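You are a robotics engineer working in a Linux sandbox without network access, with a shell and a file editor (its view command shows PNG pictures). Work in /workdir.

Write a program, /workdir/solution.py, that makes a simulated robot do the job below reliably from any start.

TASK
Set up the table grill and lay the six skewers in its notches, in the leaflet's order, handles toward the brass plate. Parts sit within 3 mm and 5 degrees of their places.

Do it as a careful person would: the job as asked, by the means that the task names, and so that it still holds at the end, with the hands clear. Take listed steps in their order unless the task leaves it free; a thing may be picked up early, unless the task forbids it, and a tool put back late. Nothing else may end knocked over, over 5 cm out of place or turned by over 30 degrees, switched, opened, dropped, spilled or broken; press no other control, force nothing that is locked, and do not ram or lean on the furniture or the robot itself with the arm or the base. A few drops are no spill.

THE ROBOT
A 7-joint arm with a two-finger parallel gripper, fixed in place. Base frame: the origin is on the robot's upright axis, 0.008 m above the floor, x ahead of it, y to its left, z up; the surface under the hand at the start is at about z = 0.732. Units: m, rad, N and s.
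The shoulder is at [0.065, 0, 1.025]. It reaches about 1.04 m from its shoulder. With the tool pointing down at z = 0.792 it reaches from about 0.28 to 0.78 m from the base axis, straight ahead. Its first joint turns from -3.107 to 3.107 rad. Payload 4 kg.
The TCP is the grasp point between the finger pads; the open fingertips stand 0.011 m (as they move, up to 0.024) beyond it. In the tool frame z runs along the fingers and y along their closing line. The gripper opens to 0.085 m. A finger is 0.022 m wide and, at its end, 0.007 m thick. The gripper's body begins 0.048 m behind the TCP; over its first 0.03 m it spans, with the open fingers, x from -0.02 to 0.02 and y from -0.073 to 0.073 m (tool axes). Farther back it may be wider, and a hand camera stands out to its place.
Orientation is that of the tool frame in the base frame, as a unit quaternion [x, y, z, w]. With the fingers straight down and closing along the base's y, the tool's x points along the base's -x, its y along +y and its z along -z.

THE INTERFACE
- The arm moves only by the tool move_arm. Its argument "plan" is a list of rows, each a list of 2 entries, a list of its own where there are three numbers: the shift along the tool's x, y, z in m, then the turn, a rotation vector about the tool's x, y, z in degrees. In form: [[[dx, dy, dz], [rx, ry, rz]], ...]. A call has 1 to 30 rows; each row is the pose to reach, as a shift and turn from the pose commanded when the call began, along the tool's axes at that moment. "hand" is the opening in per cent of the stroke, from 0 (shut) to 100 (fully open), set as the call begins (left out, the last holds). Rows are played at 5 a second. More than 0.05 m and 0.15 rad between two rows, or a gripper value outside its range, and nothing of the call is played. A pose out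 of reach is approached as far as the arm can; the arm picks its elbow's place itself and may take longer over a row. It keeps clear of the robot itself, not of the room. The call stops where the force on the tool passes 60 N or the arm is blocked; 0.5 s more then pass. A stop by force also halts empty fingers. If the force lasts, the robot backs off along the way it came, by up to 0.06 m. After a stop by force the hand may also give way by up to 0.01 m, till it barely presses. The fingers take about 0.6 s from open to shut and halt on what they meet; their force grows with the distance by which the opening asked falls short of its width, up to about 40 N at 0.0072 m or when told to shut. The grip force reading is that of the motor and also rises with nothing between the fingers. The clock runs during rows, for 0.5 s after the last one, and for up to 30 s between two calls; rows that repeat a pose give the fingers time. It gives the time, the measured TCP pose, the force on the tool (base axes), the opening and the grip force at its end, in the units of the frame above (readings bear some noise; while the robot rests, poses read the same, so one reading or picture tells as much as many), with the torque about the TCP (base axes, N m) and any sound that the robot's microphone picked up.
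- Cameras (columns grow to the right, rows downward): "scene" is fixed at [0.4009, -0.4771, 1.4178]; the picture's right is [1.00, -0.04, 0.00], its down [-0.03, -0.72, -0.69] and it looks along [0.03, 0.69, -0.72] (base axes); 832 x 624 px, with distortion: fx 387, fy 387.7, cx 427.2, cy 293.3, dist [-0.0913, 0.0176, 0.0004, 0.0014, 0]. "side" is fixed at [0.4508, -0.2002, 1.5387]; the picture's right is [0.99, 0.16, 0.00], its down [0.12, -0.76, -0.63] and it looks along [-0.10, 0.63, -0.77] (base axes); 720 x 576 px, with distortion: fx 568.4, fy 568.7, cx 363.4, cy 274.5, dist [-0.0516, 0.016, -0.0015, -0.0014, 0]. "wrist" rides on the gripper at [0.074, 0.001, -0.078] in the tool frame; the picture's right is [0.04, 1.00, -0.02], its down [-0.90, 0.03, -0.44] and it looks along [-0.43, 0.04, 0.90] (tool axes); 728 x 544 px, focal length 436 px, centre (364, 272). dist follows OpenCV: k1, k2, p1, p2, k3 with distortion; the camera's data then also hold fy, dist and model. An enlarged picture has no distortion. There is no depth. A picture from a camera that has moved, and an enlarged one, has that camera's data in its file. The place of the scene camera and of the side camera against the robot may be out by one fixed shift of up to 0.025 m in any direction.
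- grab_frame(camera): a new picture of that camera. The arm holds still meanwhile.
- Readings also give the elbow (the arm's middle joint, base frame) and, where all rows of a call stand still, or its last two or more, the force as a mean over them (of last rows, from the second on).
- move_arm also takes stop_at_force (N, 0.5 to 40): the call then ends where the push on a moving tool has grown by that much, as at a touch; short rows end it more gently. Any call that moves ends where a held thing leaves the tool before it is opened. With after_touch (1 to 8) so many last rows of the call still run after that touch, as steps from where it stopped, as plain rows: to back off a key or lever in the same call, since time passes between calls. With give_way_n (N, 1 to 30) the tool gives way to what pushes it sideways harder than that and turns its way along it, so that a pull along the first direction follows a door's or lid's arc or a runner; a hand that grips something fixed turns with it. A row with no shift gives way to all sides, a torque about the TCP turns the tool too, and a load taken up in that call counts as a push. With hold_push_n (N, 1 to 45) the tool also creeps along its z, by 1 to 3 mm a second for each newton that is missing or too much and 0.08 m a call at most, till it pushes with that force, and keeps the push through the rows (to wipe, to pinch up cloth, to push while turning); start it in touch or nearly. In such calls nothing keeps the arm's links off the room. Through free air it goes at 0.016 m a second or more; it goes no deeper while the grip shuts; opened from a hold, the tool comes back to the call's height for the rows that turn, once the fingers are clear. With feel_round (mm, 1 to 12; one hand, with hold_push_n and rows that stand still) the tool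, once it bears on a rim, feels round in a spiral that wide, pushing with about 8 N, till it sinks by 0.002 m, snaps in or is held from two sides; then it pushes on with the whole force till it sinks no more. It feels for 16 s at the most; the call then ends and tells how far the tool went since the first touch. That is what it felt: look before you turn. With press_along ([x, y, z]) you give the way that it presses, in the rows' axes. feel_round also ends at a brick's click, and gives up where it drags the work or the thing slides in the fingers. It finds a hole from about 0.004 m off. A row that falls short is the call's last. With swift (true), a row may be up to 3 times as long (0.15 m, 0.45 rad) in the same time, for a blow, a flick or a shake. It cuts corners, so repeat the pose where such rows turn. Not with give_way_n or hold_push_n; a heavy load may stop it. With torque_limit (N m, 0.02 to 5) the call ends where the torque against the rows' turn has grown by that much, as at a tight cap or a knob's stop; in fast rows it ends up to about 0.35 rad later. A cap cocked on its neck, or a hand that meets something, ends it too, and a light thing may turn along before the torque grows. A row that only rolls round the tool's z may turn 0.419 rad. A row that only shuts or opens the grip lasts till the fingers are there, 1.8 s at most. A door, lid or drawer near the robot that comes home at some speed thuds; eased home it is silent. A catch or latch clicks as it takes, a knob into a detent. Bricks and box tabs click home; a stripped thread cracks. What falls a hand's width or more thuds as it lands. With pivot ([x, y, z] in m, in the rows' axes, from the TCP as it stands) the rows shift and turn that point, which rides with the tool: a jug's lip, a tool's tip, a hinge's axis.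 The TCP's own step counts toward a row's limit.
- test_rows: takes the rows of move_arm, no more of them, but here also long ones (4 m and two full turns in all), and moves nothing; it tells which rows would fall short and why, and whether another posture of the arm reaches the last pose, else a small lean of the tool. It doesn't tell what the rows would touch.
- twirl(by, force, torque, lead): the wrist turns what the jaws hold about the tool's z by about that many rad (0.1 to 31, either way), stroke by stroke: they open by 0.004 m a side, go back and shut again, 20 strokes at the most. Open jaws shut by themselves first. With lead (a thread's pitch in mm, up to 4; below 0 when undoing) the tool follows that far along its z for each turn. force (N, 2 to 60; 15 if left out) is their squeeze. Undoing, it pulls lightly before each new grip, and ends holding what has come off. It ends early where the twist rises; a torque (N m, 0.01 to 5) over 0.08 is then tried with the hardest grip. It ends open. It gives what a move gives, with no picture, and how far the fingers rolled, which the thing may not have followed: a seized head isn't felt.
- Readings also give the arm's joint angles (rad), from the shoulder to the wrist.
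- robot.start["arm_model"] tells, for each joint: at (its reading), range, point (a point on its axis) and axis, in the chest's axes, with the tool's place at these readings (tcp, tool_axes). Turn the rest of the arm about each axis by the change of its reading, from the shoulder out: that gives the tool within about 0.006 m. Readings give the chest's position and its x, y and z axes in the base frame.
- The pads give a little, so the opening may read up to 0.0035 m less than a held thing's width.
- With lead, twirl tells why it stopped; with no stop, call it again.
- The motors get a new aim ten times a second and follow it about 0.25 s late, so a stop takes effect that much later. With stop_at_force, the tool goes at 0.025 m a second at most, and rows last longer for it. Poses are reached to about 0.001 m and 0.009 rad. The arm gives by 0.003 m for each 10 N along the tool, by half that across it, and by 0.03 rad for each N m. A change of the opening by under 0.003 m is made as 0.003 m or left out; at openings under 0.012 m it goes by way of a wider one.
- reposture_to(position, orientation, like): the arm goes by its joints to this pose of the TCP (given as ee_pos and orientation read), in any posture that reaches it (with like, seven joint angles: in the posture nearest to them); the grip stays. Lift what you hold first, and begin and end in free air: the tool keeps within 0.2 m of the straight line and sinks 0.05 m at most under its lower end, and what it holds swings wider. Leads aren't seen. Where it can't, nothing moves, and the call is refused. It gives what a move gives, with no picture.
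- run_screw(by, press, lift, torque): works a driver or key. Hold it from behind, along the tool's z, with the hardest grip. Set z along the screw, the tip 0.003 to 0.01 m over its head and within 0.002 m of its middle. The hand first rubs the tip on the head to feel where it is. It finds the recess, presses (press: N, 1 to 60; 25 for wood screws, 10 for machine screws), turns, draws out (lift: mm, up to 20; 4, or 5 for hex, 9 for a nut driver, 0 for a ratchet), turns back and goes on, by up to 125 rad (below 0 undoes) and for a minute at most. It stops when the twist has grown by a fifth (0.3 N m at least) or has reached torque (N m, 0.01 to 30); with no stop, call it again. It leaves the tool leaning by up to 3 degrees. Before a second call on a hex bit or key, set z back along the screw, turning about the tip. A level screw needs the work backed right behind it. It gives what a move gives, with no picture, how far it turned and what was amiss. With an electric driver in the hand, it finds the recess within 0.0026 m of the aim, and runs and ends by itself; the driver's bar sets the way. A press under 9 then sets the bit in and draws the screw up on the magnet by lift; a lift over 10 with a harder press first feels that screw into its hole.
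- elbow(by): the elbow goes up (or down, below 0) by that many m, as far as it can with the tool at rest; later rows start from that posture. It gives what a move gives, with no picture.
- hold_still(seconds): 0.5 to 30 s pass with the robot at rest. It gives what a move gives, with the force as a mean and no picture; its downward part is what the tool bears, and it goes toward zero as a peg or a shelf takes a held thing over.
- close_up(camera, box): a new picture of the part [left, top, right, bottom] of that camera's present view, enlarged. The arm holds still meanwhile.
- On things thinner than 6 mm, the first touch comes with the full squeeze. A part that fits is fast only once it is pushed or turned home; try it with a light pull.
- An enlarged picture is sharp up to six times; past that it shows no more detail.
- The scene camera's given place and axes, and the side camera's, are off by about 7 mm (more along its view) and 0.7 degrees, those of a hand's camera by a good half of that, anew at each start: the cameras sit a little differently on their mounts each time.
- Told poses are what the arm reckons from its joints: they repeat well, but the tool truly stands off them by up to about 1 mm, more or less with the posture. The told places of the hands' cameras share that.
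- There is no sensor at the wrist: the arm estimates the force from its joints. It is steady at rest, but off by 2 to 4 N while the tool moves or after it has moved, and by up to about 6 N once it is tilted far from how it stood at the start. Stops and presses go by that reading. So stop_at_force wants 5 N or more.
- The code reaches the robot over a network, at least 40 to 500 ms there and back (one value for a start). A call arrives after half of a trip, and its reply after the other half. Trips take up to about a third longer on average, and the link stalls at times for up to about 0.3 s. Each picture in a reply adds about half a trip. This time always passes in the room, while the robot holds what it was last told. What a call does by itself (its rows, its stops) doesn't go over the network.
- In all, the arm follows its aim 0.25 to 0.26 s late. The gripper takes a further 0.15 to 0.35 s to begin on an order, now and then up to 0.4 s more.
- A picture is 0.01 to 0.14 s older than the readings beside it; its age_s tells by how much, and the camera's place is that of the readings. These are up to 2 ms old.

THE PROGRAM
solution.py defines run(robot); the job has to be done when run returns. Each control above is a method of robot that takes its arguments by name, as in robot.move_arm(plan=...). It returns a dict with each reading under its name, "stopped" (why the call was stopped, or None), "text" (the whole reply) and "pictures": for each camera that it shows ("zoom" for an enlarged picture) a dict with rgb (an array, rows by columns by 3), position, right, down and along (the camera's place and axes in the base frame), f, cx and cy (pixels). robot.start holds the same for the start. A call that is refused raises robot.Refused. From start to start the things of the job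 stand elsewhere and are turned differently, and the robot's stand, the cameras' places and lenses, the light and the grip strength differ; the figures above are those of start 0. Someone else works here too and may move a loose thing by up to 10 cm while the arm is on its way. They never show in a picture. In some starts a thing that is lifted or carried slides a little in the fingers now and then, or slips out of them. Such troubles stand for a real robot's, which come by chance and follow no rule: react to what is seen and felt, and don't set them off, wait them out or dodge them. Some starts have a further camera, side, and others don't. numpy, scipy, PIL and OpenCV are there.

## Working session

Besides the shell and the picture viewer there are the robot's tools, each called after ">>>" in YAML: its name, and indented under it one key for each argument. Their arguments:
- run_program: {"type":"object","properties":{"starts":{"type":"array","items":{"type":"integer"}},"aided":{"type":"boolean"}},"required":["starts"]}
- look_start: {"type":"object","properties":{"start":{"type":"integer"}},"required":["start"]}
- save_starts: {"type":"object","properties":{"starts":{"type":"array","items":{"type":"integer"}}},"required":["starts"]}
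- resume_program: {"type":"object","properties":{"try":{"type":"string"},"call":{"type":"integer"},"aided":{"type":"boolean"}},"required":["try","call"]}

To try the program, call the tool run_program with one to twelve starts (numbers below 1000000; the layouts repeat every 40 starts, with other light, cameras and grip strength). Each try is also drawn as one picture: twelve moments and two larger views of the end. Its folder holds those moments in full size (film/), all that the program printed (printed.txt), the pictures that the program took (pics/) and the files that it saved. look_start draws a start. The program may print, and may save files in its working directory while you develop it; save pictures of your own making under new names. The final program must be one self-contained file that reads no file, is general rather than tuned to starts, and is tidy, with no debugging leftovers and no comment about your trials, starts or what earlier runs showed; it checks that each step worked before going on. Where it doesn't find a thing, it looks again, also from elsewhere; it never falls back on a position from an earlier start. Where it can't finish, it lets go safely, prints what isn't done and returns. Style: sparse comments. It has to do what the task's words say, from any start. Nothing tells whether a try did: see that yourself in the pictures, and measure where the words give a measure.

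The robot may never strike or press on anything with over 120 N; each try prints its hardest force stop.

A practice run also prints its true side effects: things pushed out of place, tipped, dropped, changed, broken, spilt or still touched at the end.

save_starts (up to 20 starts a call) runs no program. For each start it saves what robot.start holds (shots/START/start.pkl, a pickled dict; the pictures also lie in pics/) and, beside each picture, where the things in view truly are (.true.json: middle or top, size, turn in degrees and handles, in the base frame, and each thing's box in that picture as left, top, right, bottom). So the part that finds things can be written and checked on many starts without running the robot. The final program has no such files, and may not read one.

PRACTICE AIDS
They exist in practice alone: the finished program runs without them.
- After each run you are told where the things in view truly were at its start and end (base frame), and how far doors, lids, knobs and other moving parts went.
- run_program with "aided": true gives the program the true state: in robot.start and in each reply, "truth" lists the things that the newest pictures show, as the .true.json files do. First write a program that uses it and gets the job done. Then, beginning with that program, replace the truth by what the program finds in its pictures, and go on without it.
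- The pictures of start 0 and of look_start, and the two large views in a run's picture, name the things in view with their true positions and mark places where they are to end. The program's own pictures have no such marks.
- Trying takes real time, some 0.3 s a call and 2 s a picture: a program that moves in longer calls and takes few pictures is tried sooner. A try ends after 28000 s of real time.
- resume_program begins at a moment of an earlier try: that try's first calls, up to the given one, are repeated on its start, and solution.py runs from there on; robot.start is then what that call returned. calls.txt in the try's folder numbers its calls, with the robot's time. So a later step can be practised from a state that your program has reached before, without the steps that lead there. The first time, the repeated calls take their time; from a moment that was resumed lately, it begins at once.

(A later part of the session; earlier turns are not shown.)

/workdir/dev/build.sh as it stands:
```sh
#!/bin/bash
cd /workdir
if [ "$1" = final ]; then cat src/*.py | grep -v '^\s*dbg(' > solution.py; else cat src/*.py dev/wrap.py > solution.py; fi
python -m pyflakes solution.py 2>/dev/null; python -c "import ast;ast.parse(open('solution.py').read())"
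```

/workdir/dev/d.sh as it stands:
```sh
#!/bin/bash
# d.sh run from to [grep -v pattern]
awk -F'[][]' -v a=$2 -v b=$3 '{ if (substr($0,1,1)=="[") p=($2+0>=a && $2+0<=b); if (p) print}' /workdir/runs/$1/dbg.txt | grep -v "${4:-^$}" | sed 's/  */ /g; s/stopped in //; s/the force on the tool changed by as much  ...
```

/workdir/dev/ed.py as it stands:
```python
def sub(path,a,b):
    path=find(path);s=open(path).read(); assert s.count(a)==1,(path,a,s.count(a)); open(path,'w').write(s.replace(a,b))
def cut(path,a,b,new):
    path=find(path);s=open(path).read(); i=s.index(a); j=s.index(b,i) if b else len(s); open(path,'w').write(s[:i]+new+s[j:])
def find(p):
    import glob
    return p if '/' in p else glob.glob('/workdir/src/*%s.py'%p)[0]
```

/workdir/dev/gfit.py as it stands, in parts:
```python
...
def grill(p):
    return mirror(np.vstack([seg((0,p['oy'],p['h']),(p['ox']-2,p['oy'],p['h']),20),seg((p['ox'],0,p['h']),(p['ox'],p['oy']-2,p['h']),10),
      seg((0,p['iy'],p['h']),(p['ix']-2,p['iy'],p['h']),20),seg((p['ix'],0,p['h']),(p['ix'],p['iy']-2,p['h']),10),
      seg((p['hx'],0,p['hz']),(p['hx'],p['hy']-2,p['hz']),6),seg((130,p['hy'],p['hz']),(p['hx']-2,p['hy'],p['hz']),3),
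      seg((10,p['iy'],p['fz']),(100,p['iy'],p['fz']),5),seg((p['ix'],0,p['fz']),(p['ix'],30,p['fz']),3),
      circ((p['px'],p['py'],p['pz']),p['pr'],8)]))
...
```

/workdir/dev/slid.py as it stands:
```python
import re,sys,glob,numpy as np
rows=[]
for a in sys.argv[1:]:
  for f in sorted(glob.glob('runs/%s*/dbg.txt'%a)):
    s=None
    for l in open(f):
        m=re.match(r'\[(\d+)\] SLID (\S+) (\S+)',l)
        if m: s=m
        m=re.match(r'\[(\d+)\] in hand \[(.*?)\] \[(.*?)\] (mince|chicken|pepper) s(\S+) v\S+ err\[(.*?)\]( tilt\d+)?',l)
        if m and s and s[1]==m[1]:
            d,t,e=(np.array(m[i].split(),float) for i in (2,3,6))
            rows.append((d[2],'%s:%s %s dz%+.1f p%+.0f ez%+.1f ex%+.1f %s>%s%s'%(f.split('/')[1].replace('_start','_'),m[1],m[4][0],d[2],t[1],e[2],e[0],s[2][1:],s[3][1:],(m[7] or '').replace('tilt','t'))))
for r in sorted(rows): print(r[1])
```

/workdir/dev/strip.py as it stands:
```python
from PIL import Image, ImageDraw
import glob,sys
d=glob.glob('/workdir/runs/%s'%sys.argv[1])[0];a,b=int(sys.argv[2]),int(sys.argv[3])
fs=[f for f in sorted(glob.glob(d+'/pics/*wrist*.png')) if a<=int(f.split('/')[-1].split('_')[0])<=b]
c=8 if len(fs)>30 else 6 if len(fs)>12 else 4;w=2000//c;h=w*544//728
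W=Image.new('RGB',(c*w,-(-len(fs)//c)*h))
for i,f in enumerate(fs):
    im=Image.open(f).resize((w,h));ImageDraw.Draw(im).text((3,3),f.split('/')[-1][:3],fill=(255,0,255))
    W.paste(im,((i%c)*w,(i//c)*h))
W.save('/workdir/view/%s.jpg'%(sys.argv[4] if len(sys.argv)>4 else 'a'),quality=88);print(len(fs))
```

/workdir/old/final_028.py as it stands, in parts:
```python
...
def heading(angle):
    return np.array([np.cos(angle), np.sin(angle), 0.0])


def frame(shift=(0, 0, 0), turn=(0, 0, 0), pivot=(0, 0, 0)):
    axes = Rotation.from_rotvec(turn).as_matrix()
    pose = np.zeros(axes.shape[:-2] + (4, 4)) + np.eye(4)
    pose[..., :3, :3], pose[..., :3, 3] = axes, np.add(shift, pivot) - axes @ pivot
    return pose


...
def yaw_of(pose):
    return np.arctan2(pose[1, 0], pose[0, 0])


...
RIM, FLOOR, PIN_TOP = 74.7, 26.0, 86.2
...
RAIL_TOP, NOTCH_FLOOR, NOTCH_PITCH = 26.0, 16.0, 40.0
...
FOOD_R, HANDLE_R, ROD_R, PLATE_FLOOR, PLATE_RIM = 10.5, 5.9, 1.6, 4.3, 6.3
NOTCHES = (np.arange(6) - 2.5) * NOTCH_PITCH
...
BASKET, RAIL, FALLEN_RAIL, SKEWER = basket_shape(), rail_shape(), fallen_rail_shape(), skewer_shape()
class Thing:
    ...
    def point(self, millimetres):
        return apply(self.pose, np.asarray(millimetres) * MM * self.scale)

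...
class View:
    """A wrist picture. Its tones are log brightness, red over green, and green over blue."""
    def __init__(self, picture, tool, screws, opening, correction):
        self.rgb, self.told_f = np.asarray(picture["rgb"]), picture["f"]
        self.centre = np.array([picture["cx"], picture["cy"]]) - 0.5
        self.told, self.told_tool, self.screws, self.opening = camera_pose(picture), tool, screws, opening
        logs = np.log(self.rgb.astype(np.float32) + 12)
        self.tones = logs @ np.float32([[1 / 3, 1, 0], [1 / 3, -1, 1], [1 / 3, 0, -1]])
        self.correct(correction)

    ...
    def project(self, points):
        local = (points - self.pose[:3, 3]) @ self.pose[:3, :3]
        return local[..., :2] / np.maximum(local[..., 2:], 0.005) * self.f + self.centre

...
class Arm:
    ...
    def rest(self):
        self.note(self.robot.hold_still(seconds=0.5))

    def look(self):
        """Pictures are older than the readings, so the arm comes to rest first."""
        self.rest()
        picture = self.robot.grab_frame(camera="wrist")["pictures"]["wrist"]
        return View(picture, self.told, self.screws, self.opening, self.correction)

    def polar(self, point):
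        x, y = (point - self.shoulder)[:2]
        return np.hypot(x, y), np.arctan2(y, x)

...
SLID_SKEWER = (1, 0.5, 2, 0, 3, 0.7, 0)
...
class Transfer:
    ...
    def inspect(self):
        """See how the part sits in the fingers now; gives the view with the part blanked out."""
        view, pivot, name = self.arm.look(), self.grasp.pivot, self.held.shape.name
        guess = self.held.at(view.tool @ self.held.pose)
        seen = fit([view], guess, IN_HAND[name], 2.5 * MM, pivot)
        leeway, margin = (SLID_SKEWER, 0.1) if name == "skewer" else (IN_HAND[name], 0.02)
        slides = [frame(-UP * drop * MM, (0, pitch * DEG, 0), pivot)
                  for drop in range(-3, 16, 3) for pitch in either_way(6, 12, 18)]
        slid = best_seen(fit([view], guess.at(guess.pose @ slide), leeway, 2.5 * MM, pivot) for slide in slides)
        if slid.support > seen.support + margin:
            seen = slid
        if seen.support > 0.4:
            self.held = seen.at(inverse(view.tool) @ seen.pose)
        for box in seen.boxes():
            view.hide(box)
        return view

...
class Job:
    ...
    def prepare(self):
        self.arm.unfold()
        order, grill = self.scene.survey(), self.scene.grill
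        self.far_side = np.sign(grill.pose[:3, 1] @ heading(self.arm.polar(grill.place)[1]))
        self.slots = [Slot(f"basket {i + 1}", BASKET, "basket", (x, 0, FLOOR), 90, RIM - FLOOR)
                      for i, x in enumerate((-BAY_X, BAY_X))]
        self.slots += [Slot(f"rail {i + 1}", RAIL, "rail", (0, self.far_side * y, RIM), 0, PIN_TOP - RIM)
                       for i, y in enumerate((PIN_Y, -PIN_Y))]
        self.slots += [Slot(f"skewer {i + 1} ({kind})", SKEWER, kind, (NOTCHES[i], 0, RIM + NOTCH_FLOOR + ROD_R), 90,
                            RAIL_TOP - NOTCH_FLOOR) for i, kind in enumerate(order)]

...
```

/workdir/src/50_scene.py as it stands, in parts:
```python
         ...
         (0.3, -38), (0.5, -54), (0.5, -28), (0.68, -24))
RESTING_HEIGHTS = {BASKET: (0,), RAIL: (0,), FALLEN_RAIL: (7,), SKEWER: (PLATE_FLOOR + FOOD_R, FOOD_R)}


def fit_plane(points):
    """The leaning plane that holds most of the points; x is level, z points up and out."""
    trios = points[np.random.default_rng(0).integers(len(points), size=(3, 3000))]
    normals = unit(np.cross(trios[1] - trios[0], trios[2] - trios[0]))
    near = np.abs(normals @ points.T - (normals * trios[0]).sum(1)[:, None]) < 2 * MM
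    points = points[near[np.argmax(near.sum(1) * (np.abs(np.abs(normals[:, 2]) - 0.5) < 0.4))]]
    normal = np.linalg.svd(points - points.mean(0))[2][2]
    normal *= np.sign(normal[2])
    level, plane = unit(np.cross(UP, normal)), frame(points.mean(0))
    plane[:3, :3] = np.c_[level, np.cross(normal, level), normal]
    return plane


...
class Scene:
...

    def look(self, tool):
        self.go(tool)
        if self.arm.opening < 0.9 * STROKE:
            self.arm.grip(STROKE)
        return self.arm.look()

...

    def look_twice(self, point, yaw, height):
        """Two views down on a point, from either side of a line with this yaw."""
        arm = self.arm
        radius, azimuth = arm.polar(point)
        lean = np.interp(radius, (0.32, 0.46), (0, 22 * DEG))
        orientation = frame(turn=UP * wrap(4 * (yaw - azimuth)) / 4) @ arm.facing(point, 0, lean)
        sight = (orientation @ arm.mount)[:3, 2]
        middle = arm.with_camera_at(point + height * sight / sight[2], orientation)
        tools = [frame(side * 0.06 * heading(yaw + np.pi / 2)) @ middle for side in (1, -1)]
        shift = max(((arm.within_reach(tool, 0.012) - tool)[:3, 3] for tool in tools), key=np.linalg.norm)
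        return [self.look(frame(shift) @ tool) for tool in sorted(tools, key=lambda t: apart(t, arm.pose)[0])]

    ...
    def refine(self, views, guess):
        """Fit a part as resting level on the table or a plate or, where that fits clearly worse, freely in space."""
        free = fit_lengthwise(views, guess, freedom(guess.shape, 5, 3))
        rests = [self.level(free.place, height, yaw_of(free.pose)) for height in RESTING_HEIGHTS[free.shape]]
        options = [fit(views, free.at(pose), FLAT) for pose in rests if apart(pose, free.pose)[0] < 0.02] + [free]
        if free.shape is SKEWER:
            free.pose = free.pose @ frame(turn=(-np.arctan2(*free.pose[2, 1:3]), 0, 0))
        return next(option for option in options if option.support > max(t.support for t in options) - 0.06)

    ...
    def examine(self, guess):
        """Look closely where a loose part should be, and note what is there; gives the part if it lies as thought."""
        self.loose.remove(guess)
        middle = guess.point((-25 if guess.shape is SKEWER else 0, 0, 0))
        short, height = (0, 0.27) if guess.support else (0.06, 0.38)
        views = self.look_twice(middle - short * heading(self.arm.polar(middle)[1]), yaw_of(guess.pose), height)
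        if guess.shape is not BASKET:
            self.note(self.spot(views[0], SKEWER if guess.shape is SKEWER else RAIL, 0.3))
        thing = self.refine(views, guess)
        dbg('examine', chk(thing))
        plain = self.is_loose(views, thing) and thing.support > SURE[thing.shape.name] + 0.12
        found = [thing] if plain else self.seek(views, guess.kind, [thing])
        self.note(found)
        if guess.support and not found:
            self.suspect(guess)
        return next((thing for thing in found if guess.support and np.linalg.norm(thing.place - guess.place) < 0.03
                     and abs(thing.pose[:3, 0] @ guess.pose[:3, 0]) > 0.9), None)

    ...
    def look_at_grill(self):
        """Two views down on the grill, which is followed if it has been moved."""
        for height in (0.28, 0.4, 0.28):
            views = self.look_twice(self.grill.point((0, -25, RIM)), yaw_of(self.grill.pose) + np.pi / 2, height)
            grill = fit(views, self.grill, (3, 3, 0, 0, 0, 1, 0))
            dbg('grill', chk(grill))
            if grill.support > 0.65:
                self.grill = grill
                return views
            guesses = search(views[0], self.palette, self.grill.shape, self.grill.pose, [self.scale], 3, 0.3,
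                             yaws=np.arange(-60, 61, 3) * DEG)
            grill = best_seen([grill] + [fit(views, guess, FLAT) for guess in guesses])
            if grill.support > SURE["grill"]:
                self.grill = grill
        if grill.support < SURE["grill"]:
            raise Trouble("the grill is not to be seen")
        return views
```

```bash
cd /workdir
python - <<'E'
exec(open('dev/ed.py').read())
sub('transfer','(SLID_SKEWER, 0.1)','(SLID_SKEWER, 0.25)')
sub('scene','''RESTING_HEIGHTS = {BASKET: (0,), RAIL: (0,), FALLEN_RAIL: (7,), SKEWER: (PLATE_FLOOR + FOOD_R, FOOD_R)}''',
'''IN_NOTCH = RIM + NOTCH_FLOOR + ROD_R
RESTING_HEIGHTS = {BASKET: (0,), RAIL: (0,), FALLEN_RAIL: (7,), SKEWER: (PLATE_FLOOR + FOOD_R, IN_NOTCH, FOOD_R)}''')
sub('scene','''as resting level on the table or a plate or, where that fits clearly worse, freely in space.''','''as resting level at a known height or, where that fits clearly worse, freely in space.''')
sub('job','''(NOTCHES[i], 0, RIM + NOTCH_FLOOR + ROD_R), 90,''','''(NOTCHES[i], 0, IN_NOTCH), 90,''')
sub('arm','''    def look(self):
        """Pictures are older than the readings, so the arm comes to rest first."""
        self.rest()
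        picture = self.robot.grab_frame(camera="wrist")["pictures"]["wrist"]
        return View(picture, self.told, self.screws, self.opening, self.correction)
''','''    def look(self, detail=()):
        """A view, with an enlargement round these points. Pictures are older than readings, so the arm rests first."""
        self.rest()
        state = self.told, self.screws, self.opening, self.correction
        view = View(self.robot.grab_frame(camera="wrist")["pictures"]["wrist"], *state)
        if len(detail):
            pixels = view.project(detail).clip(0, view.rgb.shape[1::-1]).astype(int)
            with contextlib.suppress(self.robot.Refused):
                reply = self.robot.close_up(camera="wrist", box=np.r_[pixels.min(0), pixels.max(0)].tolist())
                view.enlarged = View(reply["pictures"]["zoom"], *state)
        return view
''')
sub('vision','''        self.rgb, self.told_f = np.asarray(picture["rgb"]), picture["f"]''','''        self.rgb, self.told_f, self.enlarged = np.asarray(picture["rgb"]), picture["f"], None''')
sub('scene','''    def look(self, tool):''','''    def look(self, tool, detail=()):''')
sub('scene','''        return self.arm.look()''','''        return self.arm.look(detail)''')
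sub('scene','''def look_twice(self, point, yaw, height):''','''def look_twice(self, point, yaw, height, detail=()):''')
sub('scene','''return [self.look(frame(shift) @ tool) for tool in''','''return [self.look(frame(shift) @ tool, detail) for tool in''')
sub('scene','''        views = self.look_twice(middle - short * heading(self.arm.polar(middle)[1]), yaw_of(guess.pose), height)
''','''        views = self.look_twice(middle - short * heading(self.arm.polar(middle)[1]), yaw_of(guess.pose), height,
                                guess.point(SKEWER_DETAIL) if guess.shape is SKEWER and guess.support else ())
''')
sub('scene','''            views = self.look_twice(self.grill.point((0, -25, RIM)), yaw_of(self.grill.pose) + np.pi / 2, height)
''','''            views = self.look_twice(self.grill.point((0, -25, RIM)), yaw_of(self.grill.pose) + np.pi / 2, height,
                                    self.grill.point(GRILL_DETAIL))
''')
sub('scene','''

def fit_plane''','''SKEWER_DETAIL = list(itertools.product((-138, 88), (-20, 20), [0]))
GRILL_DETAIL = list(itertools.product((-145, 145), (-135, 85), [IN_NOTCH]))


def fit_plane''')
E
sed -n 1,22p src/50_scene.py; dev/build.sh; awk 'length>120' src/*.py | grep -v dbg
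```

```text
# ---------------------------------------------------------------- what stands where

USUAL_TABLE = 0.735
CLEAR = 0.135
SIZES = (0.89, 0.93, 0.97, 1.01, 1.05)
SURE = {"grill": 0.55, "basket": 0.75, "rail": 0.72, "skewer": 0.55}
SWEEP = ((0.5, 0), (0.68, 24), (0.5, 28), (0.5, 54), (0.3, 38), (0.3, 0),
         (0.3, -38), (0.5, -54), (0.5, -28), (0.68, -24))
IN_NOTCH = RIM + NOTCH_FLOOR + ROD_R
RESTING_HEIGHTS = {BASKET: (0,), RAIL: (0,), FALLEN_RAIL: (7,), SKEWER: (PLATE_FLOOR + FOOD_R, IN_NOTCH, FOOD_R)}
SKEWER_DETAIL = list(itertools.product((-138, 88), (-20, 20), [0]))
GRILL_DETAIL = list(itertools.product((-145, 145), (-135, 85), [IN_NOTCH]))


def fit_plane(points):
    """The leaning plane that holds most of the points; x is level, z points up and out."""
    trios = points[np.random.default_rng(0).integers(len(points), size=(3, 3000))]
    normals = unit(np.cross(trios[1] - trios[0], trios[2] - trios[0]))
    near = np.abs(normals @ points.T - (normals * trios[0]).sum(1)[:, None]) < 2 * MM
    points = points[near[np.argmax(near.sum(1) * (np.abs(np.abs(normals[:, 2]) - 0.5) < 0.4))]]
```

>>> run_program:
  starts: [120,1026,117,88,162,165,168,170]
  aided: true

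```text
start 120: the program ran to its end; ended at 949 s after 537 calls; force stops 0; side effects: none; picture: runs/036_start120/film.png
truly, at the start (base frame, m): table grill middle [0.366, 0.538, 0.773], turned -21.0 degrees; charcoal basket middle [-0.001, 0.569, 0.756], turned 35.0 degrees; charcoal basket middle [0.541, 0.181, 0.756], turned 139.0 degrees; notched rail middle [0.22, 0.373, 0.744], turned -34.0 degrees; notched rail middle [0.254, 0.421, 0.744], turned -45.0 degrees; mince skewer middle [0.195, 0.693, 0.746], turned -34.0 degrees; chicken skewer middle [0.561, 0.377, 0.746], turned 149.0 degrees; pepper skewer middle [0.091, 0.737, 0.746], turned 139.0 degrees; mince skewer middle [0.643, 0.338, 0.746], turned 142.0 degrees; chicken skewer middle [0.13, 0.7, 0.746], turned 144.0 degrees; pepper skewer middle [0.605, 0.383, 0.746], turned 156.0 degrees; triangle pastry middle [0.695, 0.113, 0.745], turned -8.0 degrees; round biscuit middle [0.72, 0.179, 0.746], turned -20.0 degrees; long blue dish middle [0.72, 0.179, 0.736], turned -20.0 degrees
truly, at the end (base frame, m): table grill middle [0.366, 0.538, 0.773], turned -21.0 degrees; charcoal basket middle [0.307, 0.56, 0.781], turned -20.0 degrees; charcoal basket middle [0.425, 0.515, 0.781], turned 160.0 degrees; notched rail middle [0.347, 0.487, 0.816], turned 159.0 degrees; notched rail middle [0.386, 0.589, 0.816], turned 159.0 degrees; mince skewer middle [0.269, 0.551, 0.82], turned -21.0 degrees; chicken skewer middle [0.411, 0.495, 0.82], turned -21.0 degrees; pepper skewer middle [0.447, 0.482, 0.82], turned -21.0 degrees; mince skewer middle [0.376, 0.508, 0.82], turned -21.0 degrees; chicken skewer middle [0.304, 0.535, 0.82], turned -21.0 degrees; pepper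 skewer middle [0.339, 0.522, 0.82], turned -21.0 degrees; grill leaflet middle [0.466, 0.807, 0.864], turned -33.0 degrees; oblong plate middle [0.14, 0.712, 0.735], turned -36.0 degrees
skewer 2 (chicken): it is no longer where it was seen.
The grill is set up and the six skewers lie in its notches.
real 884 s, cpu 124 s, 537 calls

start 1026: the program ran to its end; ended at 884 s after 536 calls; force stops 0; side effects: none; picture: runs/036_start1026/film.png
truly, at the start (base frame, m): table grill middle [0.502, 0.297, 0.783], turned -73.0 degrees; charcoal basket middle [0.141, 0.388, 0.765], turned 4.0 degrees; charcoal basket middle [0.462, -0.038, 0.765], turned -134.0 degrees; notched rail middle [0.333, 0.174, 0.754], turned -61.0 degrees; notched rail middle [0.412, 0.191, 0.754], turned 130.0 degrees; mince skewer middle [0.325, 0.505, 0.756], turned 134.0 degrees; chicken skewer middle [0.636, 0.129, 0.756], turned -54.0 degrees; pepper skewer middle [0.677, 0.043, 0.756], turned -76.0 degrees; mince skewer middle [0.361, 0.481, 0.756], turned 139.0 degrees; chicken skewer middle [0.622, 0.062, 0.756], turned 106.0 degrees; pepper skewer middle [0.291, 0.538, 0.756], turned 123.0 degrees
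truly, at the end (base frame, m): table grill middle [0.502, 0.297, 0.783], turned -73.0 degrees; charcoal basket middle [0.483, 0.357, 0.79], turned -73.0 degrees; charcoal basket middle [0.519, 0.238, 0.79], turned -73.0 degrees; notched rail middle [0.45, 0.28, 0.826], turned -73.0 degrees; notched rail middle [0.554, 0.313, 0.826], turned 107.0 degrees; mince skewer middle [0.483, 0.271, 0.83], turned -73.0 degrees; chicken skewer middle [0.462, 0.345, 0.83], turned -73.0 degrees; pepper skewer middle [0.505, 0.198, 0.83], turned -73.0 degrees; mince skewer middle [0.449, 0.38, 0.83], turned -73.0 degrees; chicken skewer middle [0.496, 0.235, 0.83], turned -73.0 degrees; pepper skewer middle [0.472, 0.307, 0.83], turned -73.0 degrees; grill leaflet middle [0.698, 0.425, 0.874], turned -51.0 degrees; oblong plate middle [0.316, 0.501, 0.745], turned -37.0 degrees; oblong plate middle [0.646, 0.074, 0.745], turned -66.0 degrees
The grill is set up and the six skewers lie in its notches.
real 791 s, cpu 76 s, 536 calls

start 117: the program ran to its end; ended at 762 s after 506 calls; force stops 0; side effects: none; picture: runs/036_start117/film.png
truly, at the start (base frame, m): table grill middle [0.435, 0.396, 0.777], turned -27.0 degrees; charcoal basket middle [0.091, 0.39, 0.758], turned 47.0 degrees; charcoal basket middle [0.475, 0.074, 0.758], turned -53.0 degrees; notched rail middle [0.278, 0.232, 0.746], turned 140.0 degrees; notched rail middle [0.352, 0.279, 0.746], turned -22.0 degrees; mince skewer middle [0.654, 0.188, 0.747], turned -36.0 degrees; chicken skewer middle [0.68, 0.165, 0.747], turned 141.0 degrees; pepper skewer middle [0.202, 0.558, 0.747], turned -22.0 degrees; mince skewer middle [0.148, 0.593, 0.747], turned 151.0 degrees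; chicken skewer middle [0.62, 0.209, 0.747], turned 137.0 degrees; pepper skewer middle [0.241, 0.541, 0.747], turned 156.0 degrees; oblong plate middle [0.206, 0.569, 0.736], turned -28.0 degrees; grill leaflet middle [0.62, 0.553, 0.866], turned -39.0 degrees
truly, at the end (base frame, m): table grill middle [0.435, 0.396, 0.777], turned -27.0 degrees; charcoal basket middle [0.376, 0.426, 0.784], turned -27.0 degrees; charcoal basket middle [0.494, 0.366, 0.784], turned -27.0 degrees; notched rail middle [0.41, 0.346, 0.821], turned 153.0 degrees; notched rail middle [0.462, 0.448, 0.821], turned -27.0 degrees; mince skewer middle [0.442, 0.365, 0.826], turned -27.0 degrees; chicken skewer middle [0.479, 0.347, 0.826], turned -27.0 degrees; pepper skewer middle [0.514, 0.329, 0.826], turned -27.0 degrees; mince skewer middle [0.334, 0.418, 0.826], turned -27.0 degrees; chicken skewer middle [0.37, 0.402, 0.826], turned -27.0 degrees; pepper skewer middle [0.407, 0.383, 0.826], turned -27.0 degrees; grill leaflet middle [0.62, 0.553, 0.866], turned -39.0 degrees; oblong plate middle [0.206, 0.569, 0.736], turned -28.0 degrees
basket 1: it slipped out of the fingers.
The grill is set up and the six skewers lie in its notches.
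real 738 s, cpu 116 s, 506 calls

start 88: the program ran to its end; ended at 708 s after 456 calls; force stops 0; side effects: none; picture: runs/036_start88/film.png
truly, at the start (base frame, m): table grill middle [0.569, -0.035, 0.786], turned -61.0 degrees; charcoal basket middle [0.335, 0.147, 0.768], turned -78.0 degrees; charcoal basket middle [0.419, -0.354, 0.768], turned -91.0 degrees; notched rail middle [0.337, -0.082, 0.757], turned 88.0 degrees; notched rail middle [0.407, -0.036, 0.757], turned -96.0 degrees; mince skewer middle [0.481, 0.263, 0.759], turned -82.0 degrees; chicken skewer middle [0.6, -0.314, 0.759], turned -83.0 degrees; pepper skewer middle [0.568, -0.257, 0.759], turned 102.0 degrees; mince skewer middle [0.489, 0.324, 0.759], turned 95.0 degrees; chicken skewer middle [0.522, 0.207, 0.759], turned 82.0 degrees; pepper skewer middle [0.594, -0.353, 0.759], turned 93.0 degrees; oblong plate middle [0.507, 0.269, 0.748], turned -86.0 degrees
truly, at the end (base frame, m): table grill middle [0.569, -0.035, 0.786], turned -61.0 degrees; charcoal basket middle [0.54, 0.02, 0.793], turned -61.0 degrees; charcoal basket middle [0.598, -0.089, 0.793], turned -61.0 degrees; notched rail middle [0.522, -0.061, 0.828], turned 119.0 degrees; notched rail middle [0.616, -0.01, 0.828], turned -61.0 degrees; mince skewer middle [0.502, 0.035, 0.832], turned -61.0 degrees; chicken skewer middle [0.574, -0.096, 0.832], turned -61.0 degrees; pepper skewer middle [0.538, -0.03, 0.832], turned -62.0 degrees; mince skewer middle [0.556, -0.064, 0.832], turned -61.0 degrees; chicken skewer middle [0.521, 0.003, 0.832], turned -62.0 degrees; pepper skewer middle [0.593, -0.128, 0.832], turned -62.0 degrees; grill leaflet middle [0.803, 0.005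, 0.878], turned -86.0 degrees; oblong plate middle [0.507, 0.269, 0.748], turned -86.0 degrees; oblong plate middle [0.6, -0.294, 0.748], turned -71.0 degrees
The grill is set up and the six skewers lie in its notches.
real 720 s, cpu 119 s, 456 calls

start 162: the program ran to its end; ended at 1201 s after 402 calls; force stops 0; side effects: none; picture: runs/036_start162/film.png
truly, at the start (base frame, m): table grill middle [0.494, 0.422, 0.788], turned -72.0 degrees; charcoal basket middle [0.159, 0.517, 0.77], turned -40.0 degrees; charcoal basket middle [0.49, 0.037, 0.77], turned 22.0 degrees; notched rail middle [0.317, 0.216, 0.758], turned -59.0 degrees; notched rail middle [0.345, 0.295, 0.758], turned -67.0 degrees; mince skewer middle [0.651, 0.196, 0.76], turned -76.0 degrees; chicken skewer middle [0.286, 0.697, 0.76], turned 132.0 degrees; pepper skewer middle [0.336, 0.6, 0.76], turned 115.0 degrees; mince skewer middle [0.646, 0.142, 0.76], turned 115.0 degrees; chicken skewer middle [0.628, 0.236, 0.76], turned -68.0 degrees; pepper skewer middle [0.308, 0.646, 0.76], turned -52.0 degrees; oblong plate middle [0.636, 0.198, 0.748], turned -71.0 degrees; oblong plate middle [0.326, 0.647, 0.748], turned -58.0 degrees
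truly, at the end (base frame, m): table grill middle [0.494, 0.422, 0.788], turned -72.0 degrees; charcoal basket middle [0.475, 0.482, 0.795], turned -72.0 degrees; charcoal basket middle [0.515, 0.361, 0.795], turned 108.0 degrees; notched rail middle [0.528, 0.436, 0.815], turned 109.0 degrees; notched rail middle [0.547, 0.439, 0.831], turned -72.0 degrees; mince skewer middle [0.651, 0.196, 0.76], turned -76.0 degrees; chicken skewer middle [0.286, 0.697, 0.76], turned 132.0 degrees; pepper skewer middle [0.336, 0.6, 0.76], turned 115.0 degrees; mince skewer middle [0.646, 0.142, 0.76], turned 115.0 degrees; chicken skewer middle [0.628, 0.236, 0.76], turned -68.0 degrees; pepper skewer middle [0.308, 0.646, 0.76], turned -52.0 degrees; grill leaflet middle [0.636, 0.599, 0.878], turned -58.0 degrees; oblong plate middle [0.326, 0.647, 0.748], turned -58.0 degrees
truly, parts that move: white pastry box right front ear turns from 90 (shut) to 0 (open) degrees: -0 at the start, -0 to -0 on the way, -0 at the end; white pastry box inner wall turns from 90 (shut) to 0 (open) degrees: 0 at the start, 0 to 0 on the way, 0 at the end
rail 2: it slipped out of the fingers.
rail 2: it slipped out of the fingers.
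rail 2: no such part was found that the hand can take.
rail 2: no such part was found that the hand can take.
Stopped: not every rail could be placed. Not done: rail 2, skewer 1 (mince), skewer 2 (chicken), skewer 3 (pepper), skewer 4 (mince), skewer 5 (chicken), skewer 6 (pepper).
real 1493 s, cpu 807 s, 402 calls

start 165: the program ran to its end; ended at 768 s after 471 calls; force stops 0; side effects: none; picture: runs/036_start165/film.png
truly, at the start (base frame, m): table grill middle [0.478, 0.402, 0.777], turned 131.0 degrees; charcoal basket middle [0.111, 0.473, 0.76], turned -137.0 degrees; charcoal basket middle [0.446, 0.067, 0.76], turned -160.0 degrees; notched rail middle [0.26, 0.251, 0.748], turned 136.0 degrees; notched rail middle [0.397, 0.293, 0.748], turned -37.0 degrees; mince skewer middle [0.625, 0.197, 0.75], turned -35.0 degrees; chicken skewer middle [0.642, 0.155, 0.75], turned 141.0 degrees; pepper skewer middle [0.323, 0.559, 0.75], turned 149.0 degrees; mince skewer middle [0.246, 0.627, 0.75], turned 155.0 degrees; chicken skewer middle [0.293, 0.609, 0.75], turned -39.0 degrees; pepper skewer middle [0.575, 0.203, 0.75], turned -45.0 degrees; oblong plate middle [0.625, 0.189, 0.739], turned -34.0 degrees; oblong plate middle [0.294, 0.6, 0.739], turned -39.0 degrees
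truly, at the end (base frame, m): table grill middle [0.478, 0.402, 0.777], turned 131.0 degrees; charcoal basket middle [0.438, 0.449, 0.784], turned 131.0 degrees; charcoal basket middle [0.519, 0.356, 0.784], turned -49.0 degrees; notched rail middle [0.439, 0.367, 0.819], turned 131.0 degrees; notched rail middle [0.519, 0.437, 0.819], turned 131.0 degrees; mince skewer middle [0.558, 0.346, 0.823], turned 131.0 degrees; chicken skewer middle [0.534, 0.375, 0.823], turned 131.0 degrees; pepper skewer middle [0.436, 0.489, 0.823], turned 131.0 degrees; mince skewer middle [0.485, 0.432, 0.823], turned 131.0 degrees; chicken skewer middle [0.461, 0.46, 0.823], turned 131.0 degrees; pepper skewer middle [0.51, 0.403, 0.823], turned 131.0 degrees; grill leaflet middle [0.691, 0.53, 0.869], turned -50.0 degrees; oblong plate middle [0.625, 0.189, 0.739], turned -34.0 degrees
skewer 2 (chicken): it is no longer where it was seen.
The grill is set up and the six skewers lie in its notches.
real 675 s, cpu 76 s, 471 calls

start 168: the program ran to its end; ended at 590 s after 448 calls; force stops 0; side effects: none; picture: runs/036_start168/film.png
truly, at the start (base frame, m): table grill middle [0.569, -0.035, 0.786], turned -61.0 degrees; charcoal basket middle [0.335, 0.147, 0.768], turned -78.0 degrees; charcoal basket middle [0.419, -0.354, 0.768], turned -91.0 degrees; notched rail middle [0.337, -0.082, 0.757], turned 88.0 degrees; notched rail middle [0.407, -0.036, 0.757], turned -96.0 degrees; mince skewer middle [0.481, 0.263, 0.759], turned -82.0 degrees; chicken skewer middle [0.6, -0.314, 0.759], turned -83.0 degrees; pepper skewer middle [0.568, -0.257, 0.759], turned 102.0 degrees; mince skewer middle [0.489, 0.324, 0.759], turned 95.0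 degrees; chicken skewer middle [0.522, 0.207, 0.759], turned 82.0 degrees; pepper skewer middle [0.594, -0.353, 0.759], turned 93.0 degrees; oblong plate middle [0.507, 0.269, 0.748], turned -86.0 degrees
truly, at the end (base frame, m): table grill middle [0.569, -0.035, 0.786], turned -61.0 degrees; charcoal basket middle [0.541, 0.019, 0.793], turned -61.0 degrees; charcoal basket middle [0.599, -0.089, 0.793], turned -62.0 degrees; notched rail middle [0.522, -0.062, 0.828], turned 119.0 degrees; notched rail middle [0.616, -0.01, 0.828], turned -62.0 degrees; mince skewer middle [0.503, 0.035, 0.832], turned -61.0 degrees; chicken skewer middle [0.574, -0.096, 0.832], turned -61.0 degrees; pepper skewer middle [0.539, -0.031, 0.832], turned -61.0 degrees; mince skewer middle [0.556, -0.064, 0.832], turned -61.0 degrees; chicken skewer middle [0.521, 0.002, 0.832], turned -61.0 degrees; pepper skewer middle [0.592, -0.13, 0.832], turned -62.0 degrees; grill leaflet middle [0.803, 0.005, 0.878], turned -86.0 degrees; oblong plate middle [0.507, 0.269, 0.748], turned -86.0 degrees; oblong plate middle [0.6, -0.294, 0.748], turned -71.0 degrees
The grill is set up and the six skewers lie in its notches.
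real 562 s, cpu 59 s, 448 calls

start 170: the program ran to its end; ended at 706 s after 485 calls; force stops 0; side effects: none; picture: runs/036_start170/film.png
truly, at the start (base frame, m): table grill middle [0.362, 0.579, 0.784], turned -17.0 degrees; charcoal basket middle [0.029, 0.592, 0.766], turned 52.0 degrees; charcoal basket middle [0.414, 0.254, 0.766], turned -48.0 degrees; notched rail middle [0.206, 0.39, 0.754], turned -37.0 degrees; notched rail middle [0.245, 0.486, 0.754], turned 141.0 degrees; mince skewer middle [0.145, 0.751, 0.756], turned 147.0 degrees; chicken skewer middle [0.171, 0.717, 0.756], turned 138.0 degrees; pepper skewer middle [0.605, 0.366, 0.756], turned 111.0 degrees; mince skewer middle [0.587, 0.401, 0.756], turned -62.0 degrees; chicken skewer middle [0.545, 0.455, 0.756], turned 135.0 degrees; pepper skewer middle [0.094, 0.769, 0.756], turned 131.0 degrees; oblong plate middle [0.571, 0.407, 0.745], turned -50.0 degrees; triangle pastry middle [0.688, 0.19, 0.755], turned -53.0 degrees; round biscuit middle [0.754, 0.22, 0.756], turned -65.0 degrees; long blue dish middle [0.754, 0.22, 0.746], turned -65.0 degrees
truly, at the end (base frame, m): table grill middle [0.362, 0.579, 0.784], turned -17.0 degrees; charcoal basket middle [0.301, 0.597, 0.791], turned -17.0 degrees; charcoal basket middle [0.422, 0.56, 0.791], turned -17.0 degrees; notched rail middle [0.346, 0.526, 0.827], turned 163.0 degrees; notched rail middle [0.378, 0.631, 0.827], turned -17.0 degrees; mince skewer middle [0.262, 0.583, 0.831], turned -17.0 degrees; chicken skewer middle [0.299, 0.572, 0.831], turned -17.0 degrees; pepper skewer middle [0.447, 0.527, 0.831], turned -17.0 degrees; mince skewer middle [0.373, 0.55, 0.831],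 turned -17.0 degrees; chicken skewer middle [0.41, 0.538, 0.831], turned -17.0 degrees; pepper skewer middle [0.335, 0.561, 0.831], turned -17.0 degrees; grill leaflet middle [0.57, 0.717, 0.875], turned -38.0 degrees; oblong plate middle [0.135, 0.749, 0.745], turned -42.0 degrees; oblong plate middle [0.571, 0.407, 0.745], turned -50.0 degrees
truly, parts that move: white pastry box inner wall turns from 90 (shut) to 0 (open) degrees: 0 at the start, 0 to 0 on the way, 0 at the end
skewer 4 (mince): it is no longer where it was seen.
The grill is set up and the six skewers lie in its notches.
real 657 s, cpu 71 s, 485 calls
```

```bash
cd /workdir && cp old/final_028.py solution.py && cp -r src old/src_036; python dev/sum.py 036; dev/d.sh 036_start162 165 262 'pinch\|still there\|gap\|\] grill' | cut -c1-130 | head -44; python dev/strip.py 036_start162 196 245
```

```text
036_start1026 OK   0.7 2.0 0.3 1.0 -1.7 +0.3 -1.3 -1.4 +0.4 -2.0 | 536 calls 883s
     [228] NOT IN PLACE skewer 1 (mince) [491] NOT IN PLACE skewer 5 (chicken)
036_start117 OK   1.0 1.0 1.7 1.7 -0.5 +1.5 +1.4 +1.2 +2.0 +1.8 | 506 calls 762s
     [60] it slipped [140] STOP lower [145] SLID 0.7 0.9
036_start120 OK   0.7 0.8 0.7 0.6 +1.9 -0.5 -0.2 -0.1 +0.3 +1.0 | 537 calls 948s
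     [181] STOP lower [183] SLID 0.67 0.72 [263] it is no longer where it was seen [493] NOT IN PLACE skewer 6 (pepper)
036_start162 FAIL 1.2 1.4 0.6 93.3! 382.8! 291.8! 224.1! 275.9! 200.7! 331.8! | 402 calls 1201s
     [53] SLID 0.81 0.89 [171] it slipped [192] == rail 2 FALLEN rail s0.98 v1.00 err[0.6  [230] == rail 2 FALLEN rail s0.96 v1.00 err[-0.5 [250] it slipped [325] no such part was found that the hand can t [393] no such part was found that the hand can t
036_start165 OK   0.8 0.9 1.2 0.9 +0.4 -0.6 1.8 -1.1 -1.4 -1.7 | 471 calls 768s
     [241] it is no longer where it was seen
036_start168 OK   1.5 0.7 0.5 1.6 -0.6 -0.6 -0.6 -1.4 -0.9 -1.3 | 448 calls 590s
036_start170 OK   0.9 1.0 0.4 0.6 -0.8 -0.5 -0.5 +0.0 -0.6 -0.3 | 485 calls 706s
     [55] SLID 0.37 0.93 [336] it is no longer where it was seen
036_start88 OK   1.1 0.5 0.5 0.6 -1.6 -0.2 -1.0 -1.4 -0.8 +0.6 | 456 calls 708s
[171] TROUBLE it slipped out of the fingers
[180] review rail 1 [-0.1 0.1 0.1] [0. 0.1 0. ] rail s0.92 v1.00 err[0.1 0.4 1.1 0.2]
[180] review rail 2 [ 7.6 3.1 -0.1] [ 0. -1.5 0.3] rail s0.41 v1.00 err[ 8.1 -107.2 0.9 0.5]
[186] examine rail s0.32 v1.00 err[ -2.6 -18.5 -10.6 0.5] tilt90
[186] seek
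 rail s0.98 v1.00 err[0.7 0.9 7.2 0.4] tilt90
[192] examine rail s0.98 v1.00 err[0.6 0.7 7.2 0.4] tilt90
[192] == rail 2 FALLEN rail s0.98 v1.00 err[0.6 0.7 7.2 0.4] tilt90
[192] grasp cost 0.3 yaw 0 [0. 0.] [ 0. 0. 21.] 45
[200] width 0.0252 33.8 [ 0.2 -0.1 0.2]
[205] in hand [-0. -0.2 0.2] [-0. -0.2 -0.1] rail s0.96 v0.44 err[-0.1 -0.5 8.2 -0.1] tilt90 33.5
[205] check grill grill s0.90 v0.40 err[0.4 1.2 1.3 0.1]
[209] in hand [-0.2 -0.3 -0.1] [-0. -0.1 -0. ] rail s0.98 v0.44 err[ 0.1 -0.8 9.2 -0.1] tilt90 34.4
[213] down [[-0.0, -0.6, 0.2], [-0.0, 0.3, 0.5]] slant 0
[224] review rail 1 [-0. 0.2 -0.2] [0. 0.1 0. ] rail s0.92 v1.00 err[0.1 0.4 0.9 0.2]
[224] review rail 2 [-5.1 3.1 0.6] [ 0. 2. -0.4] rail s0.40 v1.00 err[ 4.4 51.7 0.6 -0.2] tilt90
[230] examine rail s0.96 v1.00 err[-0.5 -0.4 8.4 -0.1] tilt90
[230] == rail 2 FALLEN rail s0.96 v1.00 err[-0.5 -0.4 8.4 -0.1] tilt90
[230] grasp cost 10.7 yaw 180 [ 0. 50.] [ 0. -10. 21.] 37
[238] width 0.0277 33.6 [-0.5 -0.3 0.8]
[240] STOP row 1: the held thing left the tool; the commanded pose is ['carry', 'bring', 'go', 'play']
[250] TROUBLE it slipped out of the fingers
[259] review rail 1 [-0. 0. 0.1] [0. 0.1 0. ] rail s0.91 v1.00 err[0.2 0.5 1.1 0.3]
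[259] review rail 2 [-11.2 3. 1. ] [-0. -0.7 -0. ] rail s0.44 v1.00 err[ 9.1 88.1 24. -0.8] tilt177
10
```

View /workdir/view/a.jpg

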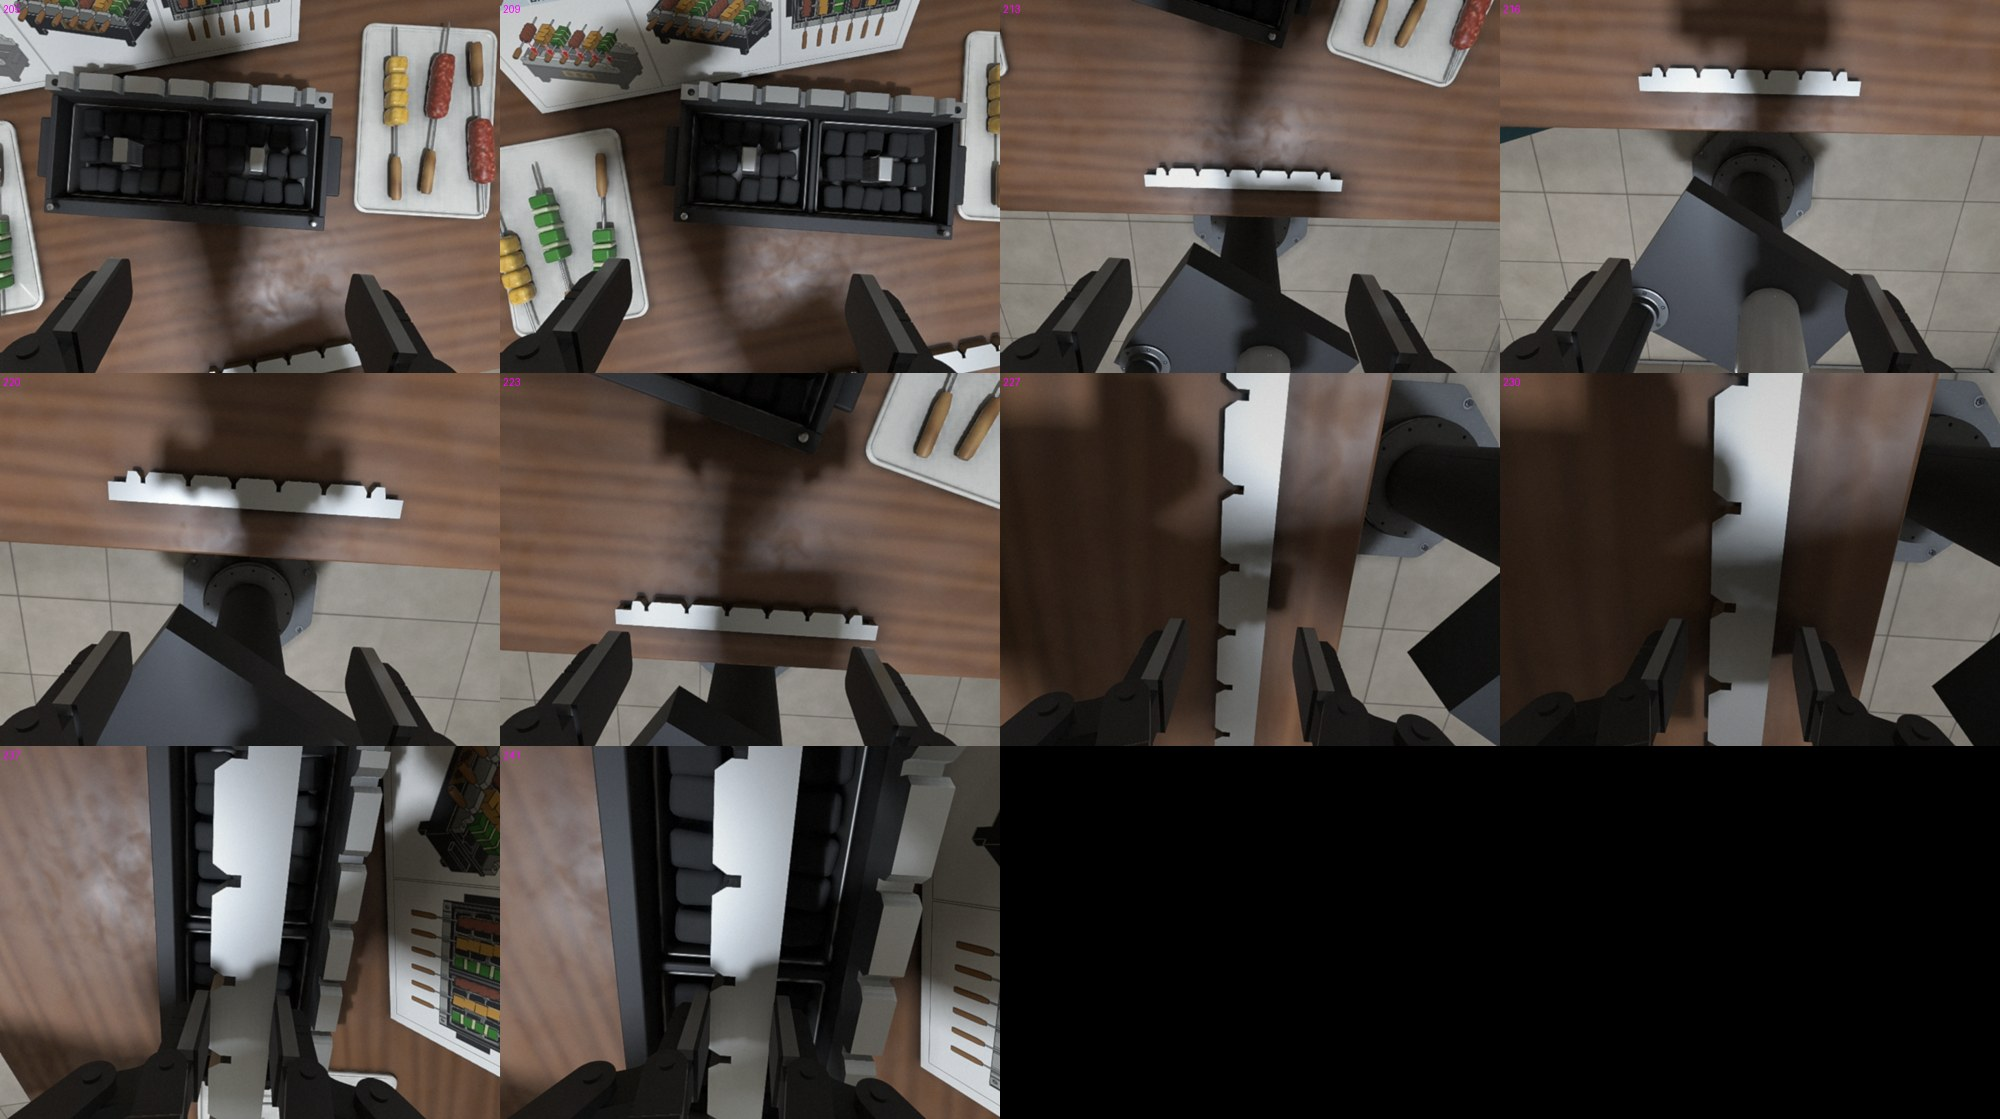

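```bash
cd /workdir && python dev/strip.py 036_start162 262 312 && python - <<'E'
import pickle,glob,re
L=pickle.load(open('/workdir/runs/036_start162/log.pkl','rb'))
for e in L:
    if 236<=e['n']<=242 or 157<=e['n']<=163:
        r=e['reply'];print(e['n'],e['name'],e['stack'][-3:-1],r.get('clock'),r.get('ee_pos'),r.get('width'),r.get('gripper_force'),len(e['kw'].get('plan',[])),[(t['centre'],t['tilt']) for t in r.get('truth') or [] if 'rail' in t['name'] and t['tilt']>3])
E
grep -l "FALLEN" runs/*/dbg.txt | while read f; do echo $f $(grep -A8 "grasp cost.* -\?50\.\]" $f | grep -o "width [0-9.]*\|TROUBLE.*\|in hand \[[^]]*\] \[[^]]*\]" | head -3| tr '\n' ' '); done
```

```text
10
157 hold_still ['still_there', 'look'] 269.0 [0.3179, 0.215, 0.7743] 0.0336 0.0 0 []
158 grab_frame ['approach', 'still_there'] None None None None 0 []
159 move_arm ['take', 'grip'] 270.5 [0.3178, 0.2149, 0.7743] 0.0137 34.2 1 []
160 move_arm ['bring', 'move'] 271.9 [0.3175, 0.2149, 0.8046] 0.0137 34.1 4 []
161 move_arm ['bring', 'go'] 273.3 [0.3177, 0.2153, 0.8959] 0.0 26.8 15 [([0.329, 0.225, 0.752], 90)]
162 hold_still ['play', 'feels'] 274.5 [0.3178, 0.2152, 0.8955] 0.0 26.8 0 [([0.329, 0.225, 0.752], 90)]
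163 hold_still ['play', 'feels'] 275.6 [0.3178, 0.2153, 0.8956] 0.0 27.3 0 [([0.329, 0.225, 0.752], 90)]
236 hold_still ['still_there', 'look'] 392.6 [0.4859, 0.4174, 0.838] 0.0375 0.1 0 [([0.494, 0.422, 0.826], 90)]
237 grab_frame ['approach', 'still_there'] None None None None 0 [([0.494, 0.422, 0.826], 90)]
238 move_arm ['take', 'grip'] 394.1 [0.4858, 0.4173, 0.8379] 0.0277 33.6 1 [([0.495, 0.422, 0.826], 89)]
239 move_arm ['bring', 'move'] 395.5 [0.4862, 0.4188, 0.8691] 0.0179 2.6 4 [([0.529, 0.436, 0.816], 172)]
240 move_arm ['bring', 'go'] 396.1 [0.4866, 0.4174, 0.8681] 0.0 27.6 30 [([0.528, 0.436, 0.815], 177)]
241 hold_still ['play', 'feels'] 397.3 [0.4866, 0.4174, 0.8682] 0.0 27.8 0 [([0.528, 0.436, 0.815], 177)]
242 hold_still ['play', 'feels'] 398.4 [0.4866, 0.4174, 0.8683] 0.0 27.2 0 [([0.528, 0.436, 0.815], 177)]
runs/013_start17/dbg.txt width 0.0273 in hand [ 0.1 0.2 -0.7] [0. 0.2 0.2] in hand [-0.3 -0.1 0.1] [ 0.1 0. -0. ]
runs/014_start58/dbg.txt width 0.0283 in hand [-0.6 -0.2 0.1] [0. 0. 0.1] in hand [ 0.8 0.1 -0.2] [ 0.1 -0.1 -0.1]
runs/024_start65/dbg.txt width 0.0271 in hand [ 0.1 -0.3 0.1] [ 0.1 -0. 0.1] in hand [-0. -0.1 -0. ] [ 0.1 -0. 0. ]
runs/025_start82/dbg.txt width 0.0276 in hand [-0.2 0.2 -0.8] [ 0.1 -0.1 -0.1] in hand [-0. 0.1 -0.1] [ 0.1 0. -0. ]
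runs/026_start106/dbg.txt width 0.0275 in hand [-0.1 -0.6 0.2] [0.1 0.2 0.2] in hand [-0.2 -0. 0.1] [0.1 0. 0.1]
runs/036_start162/dbg.txt width 0.0277 TROUBLE it slipped out of the fingers
```

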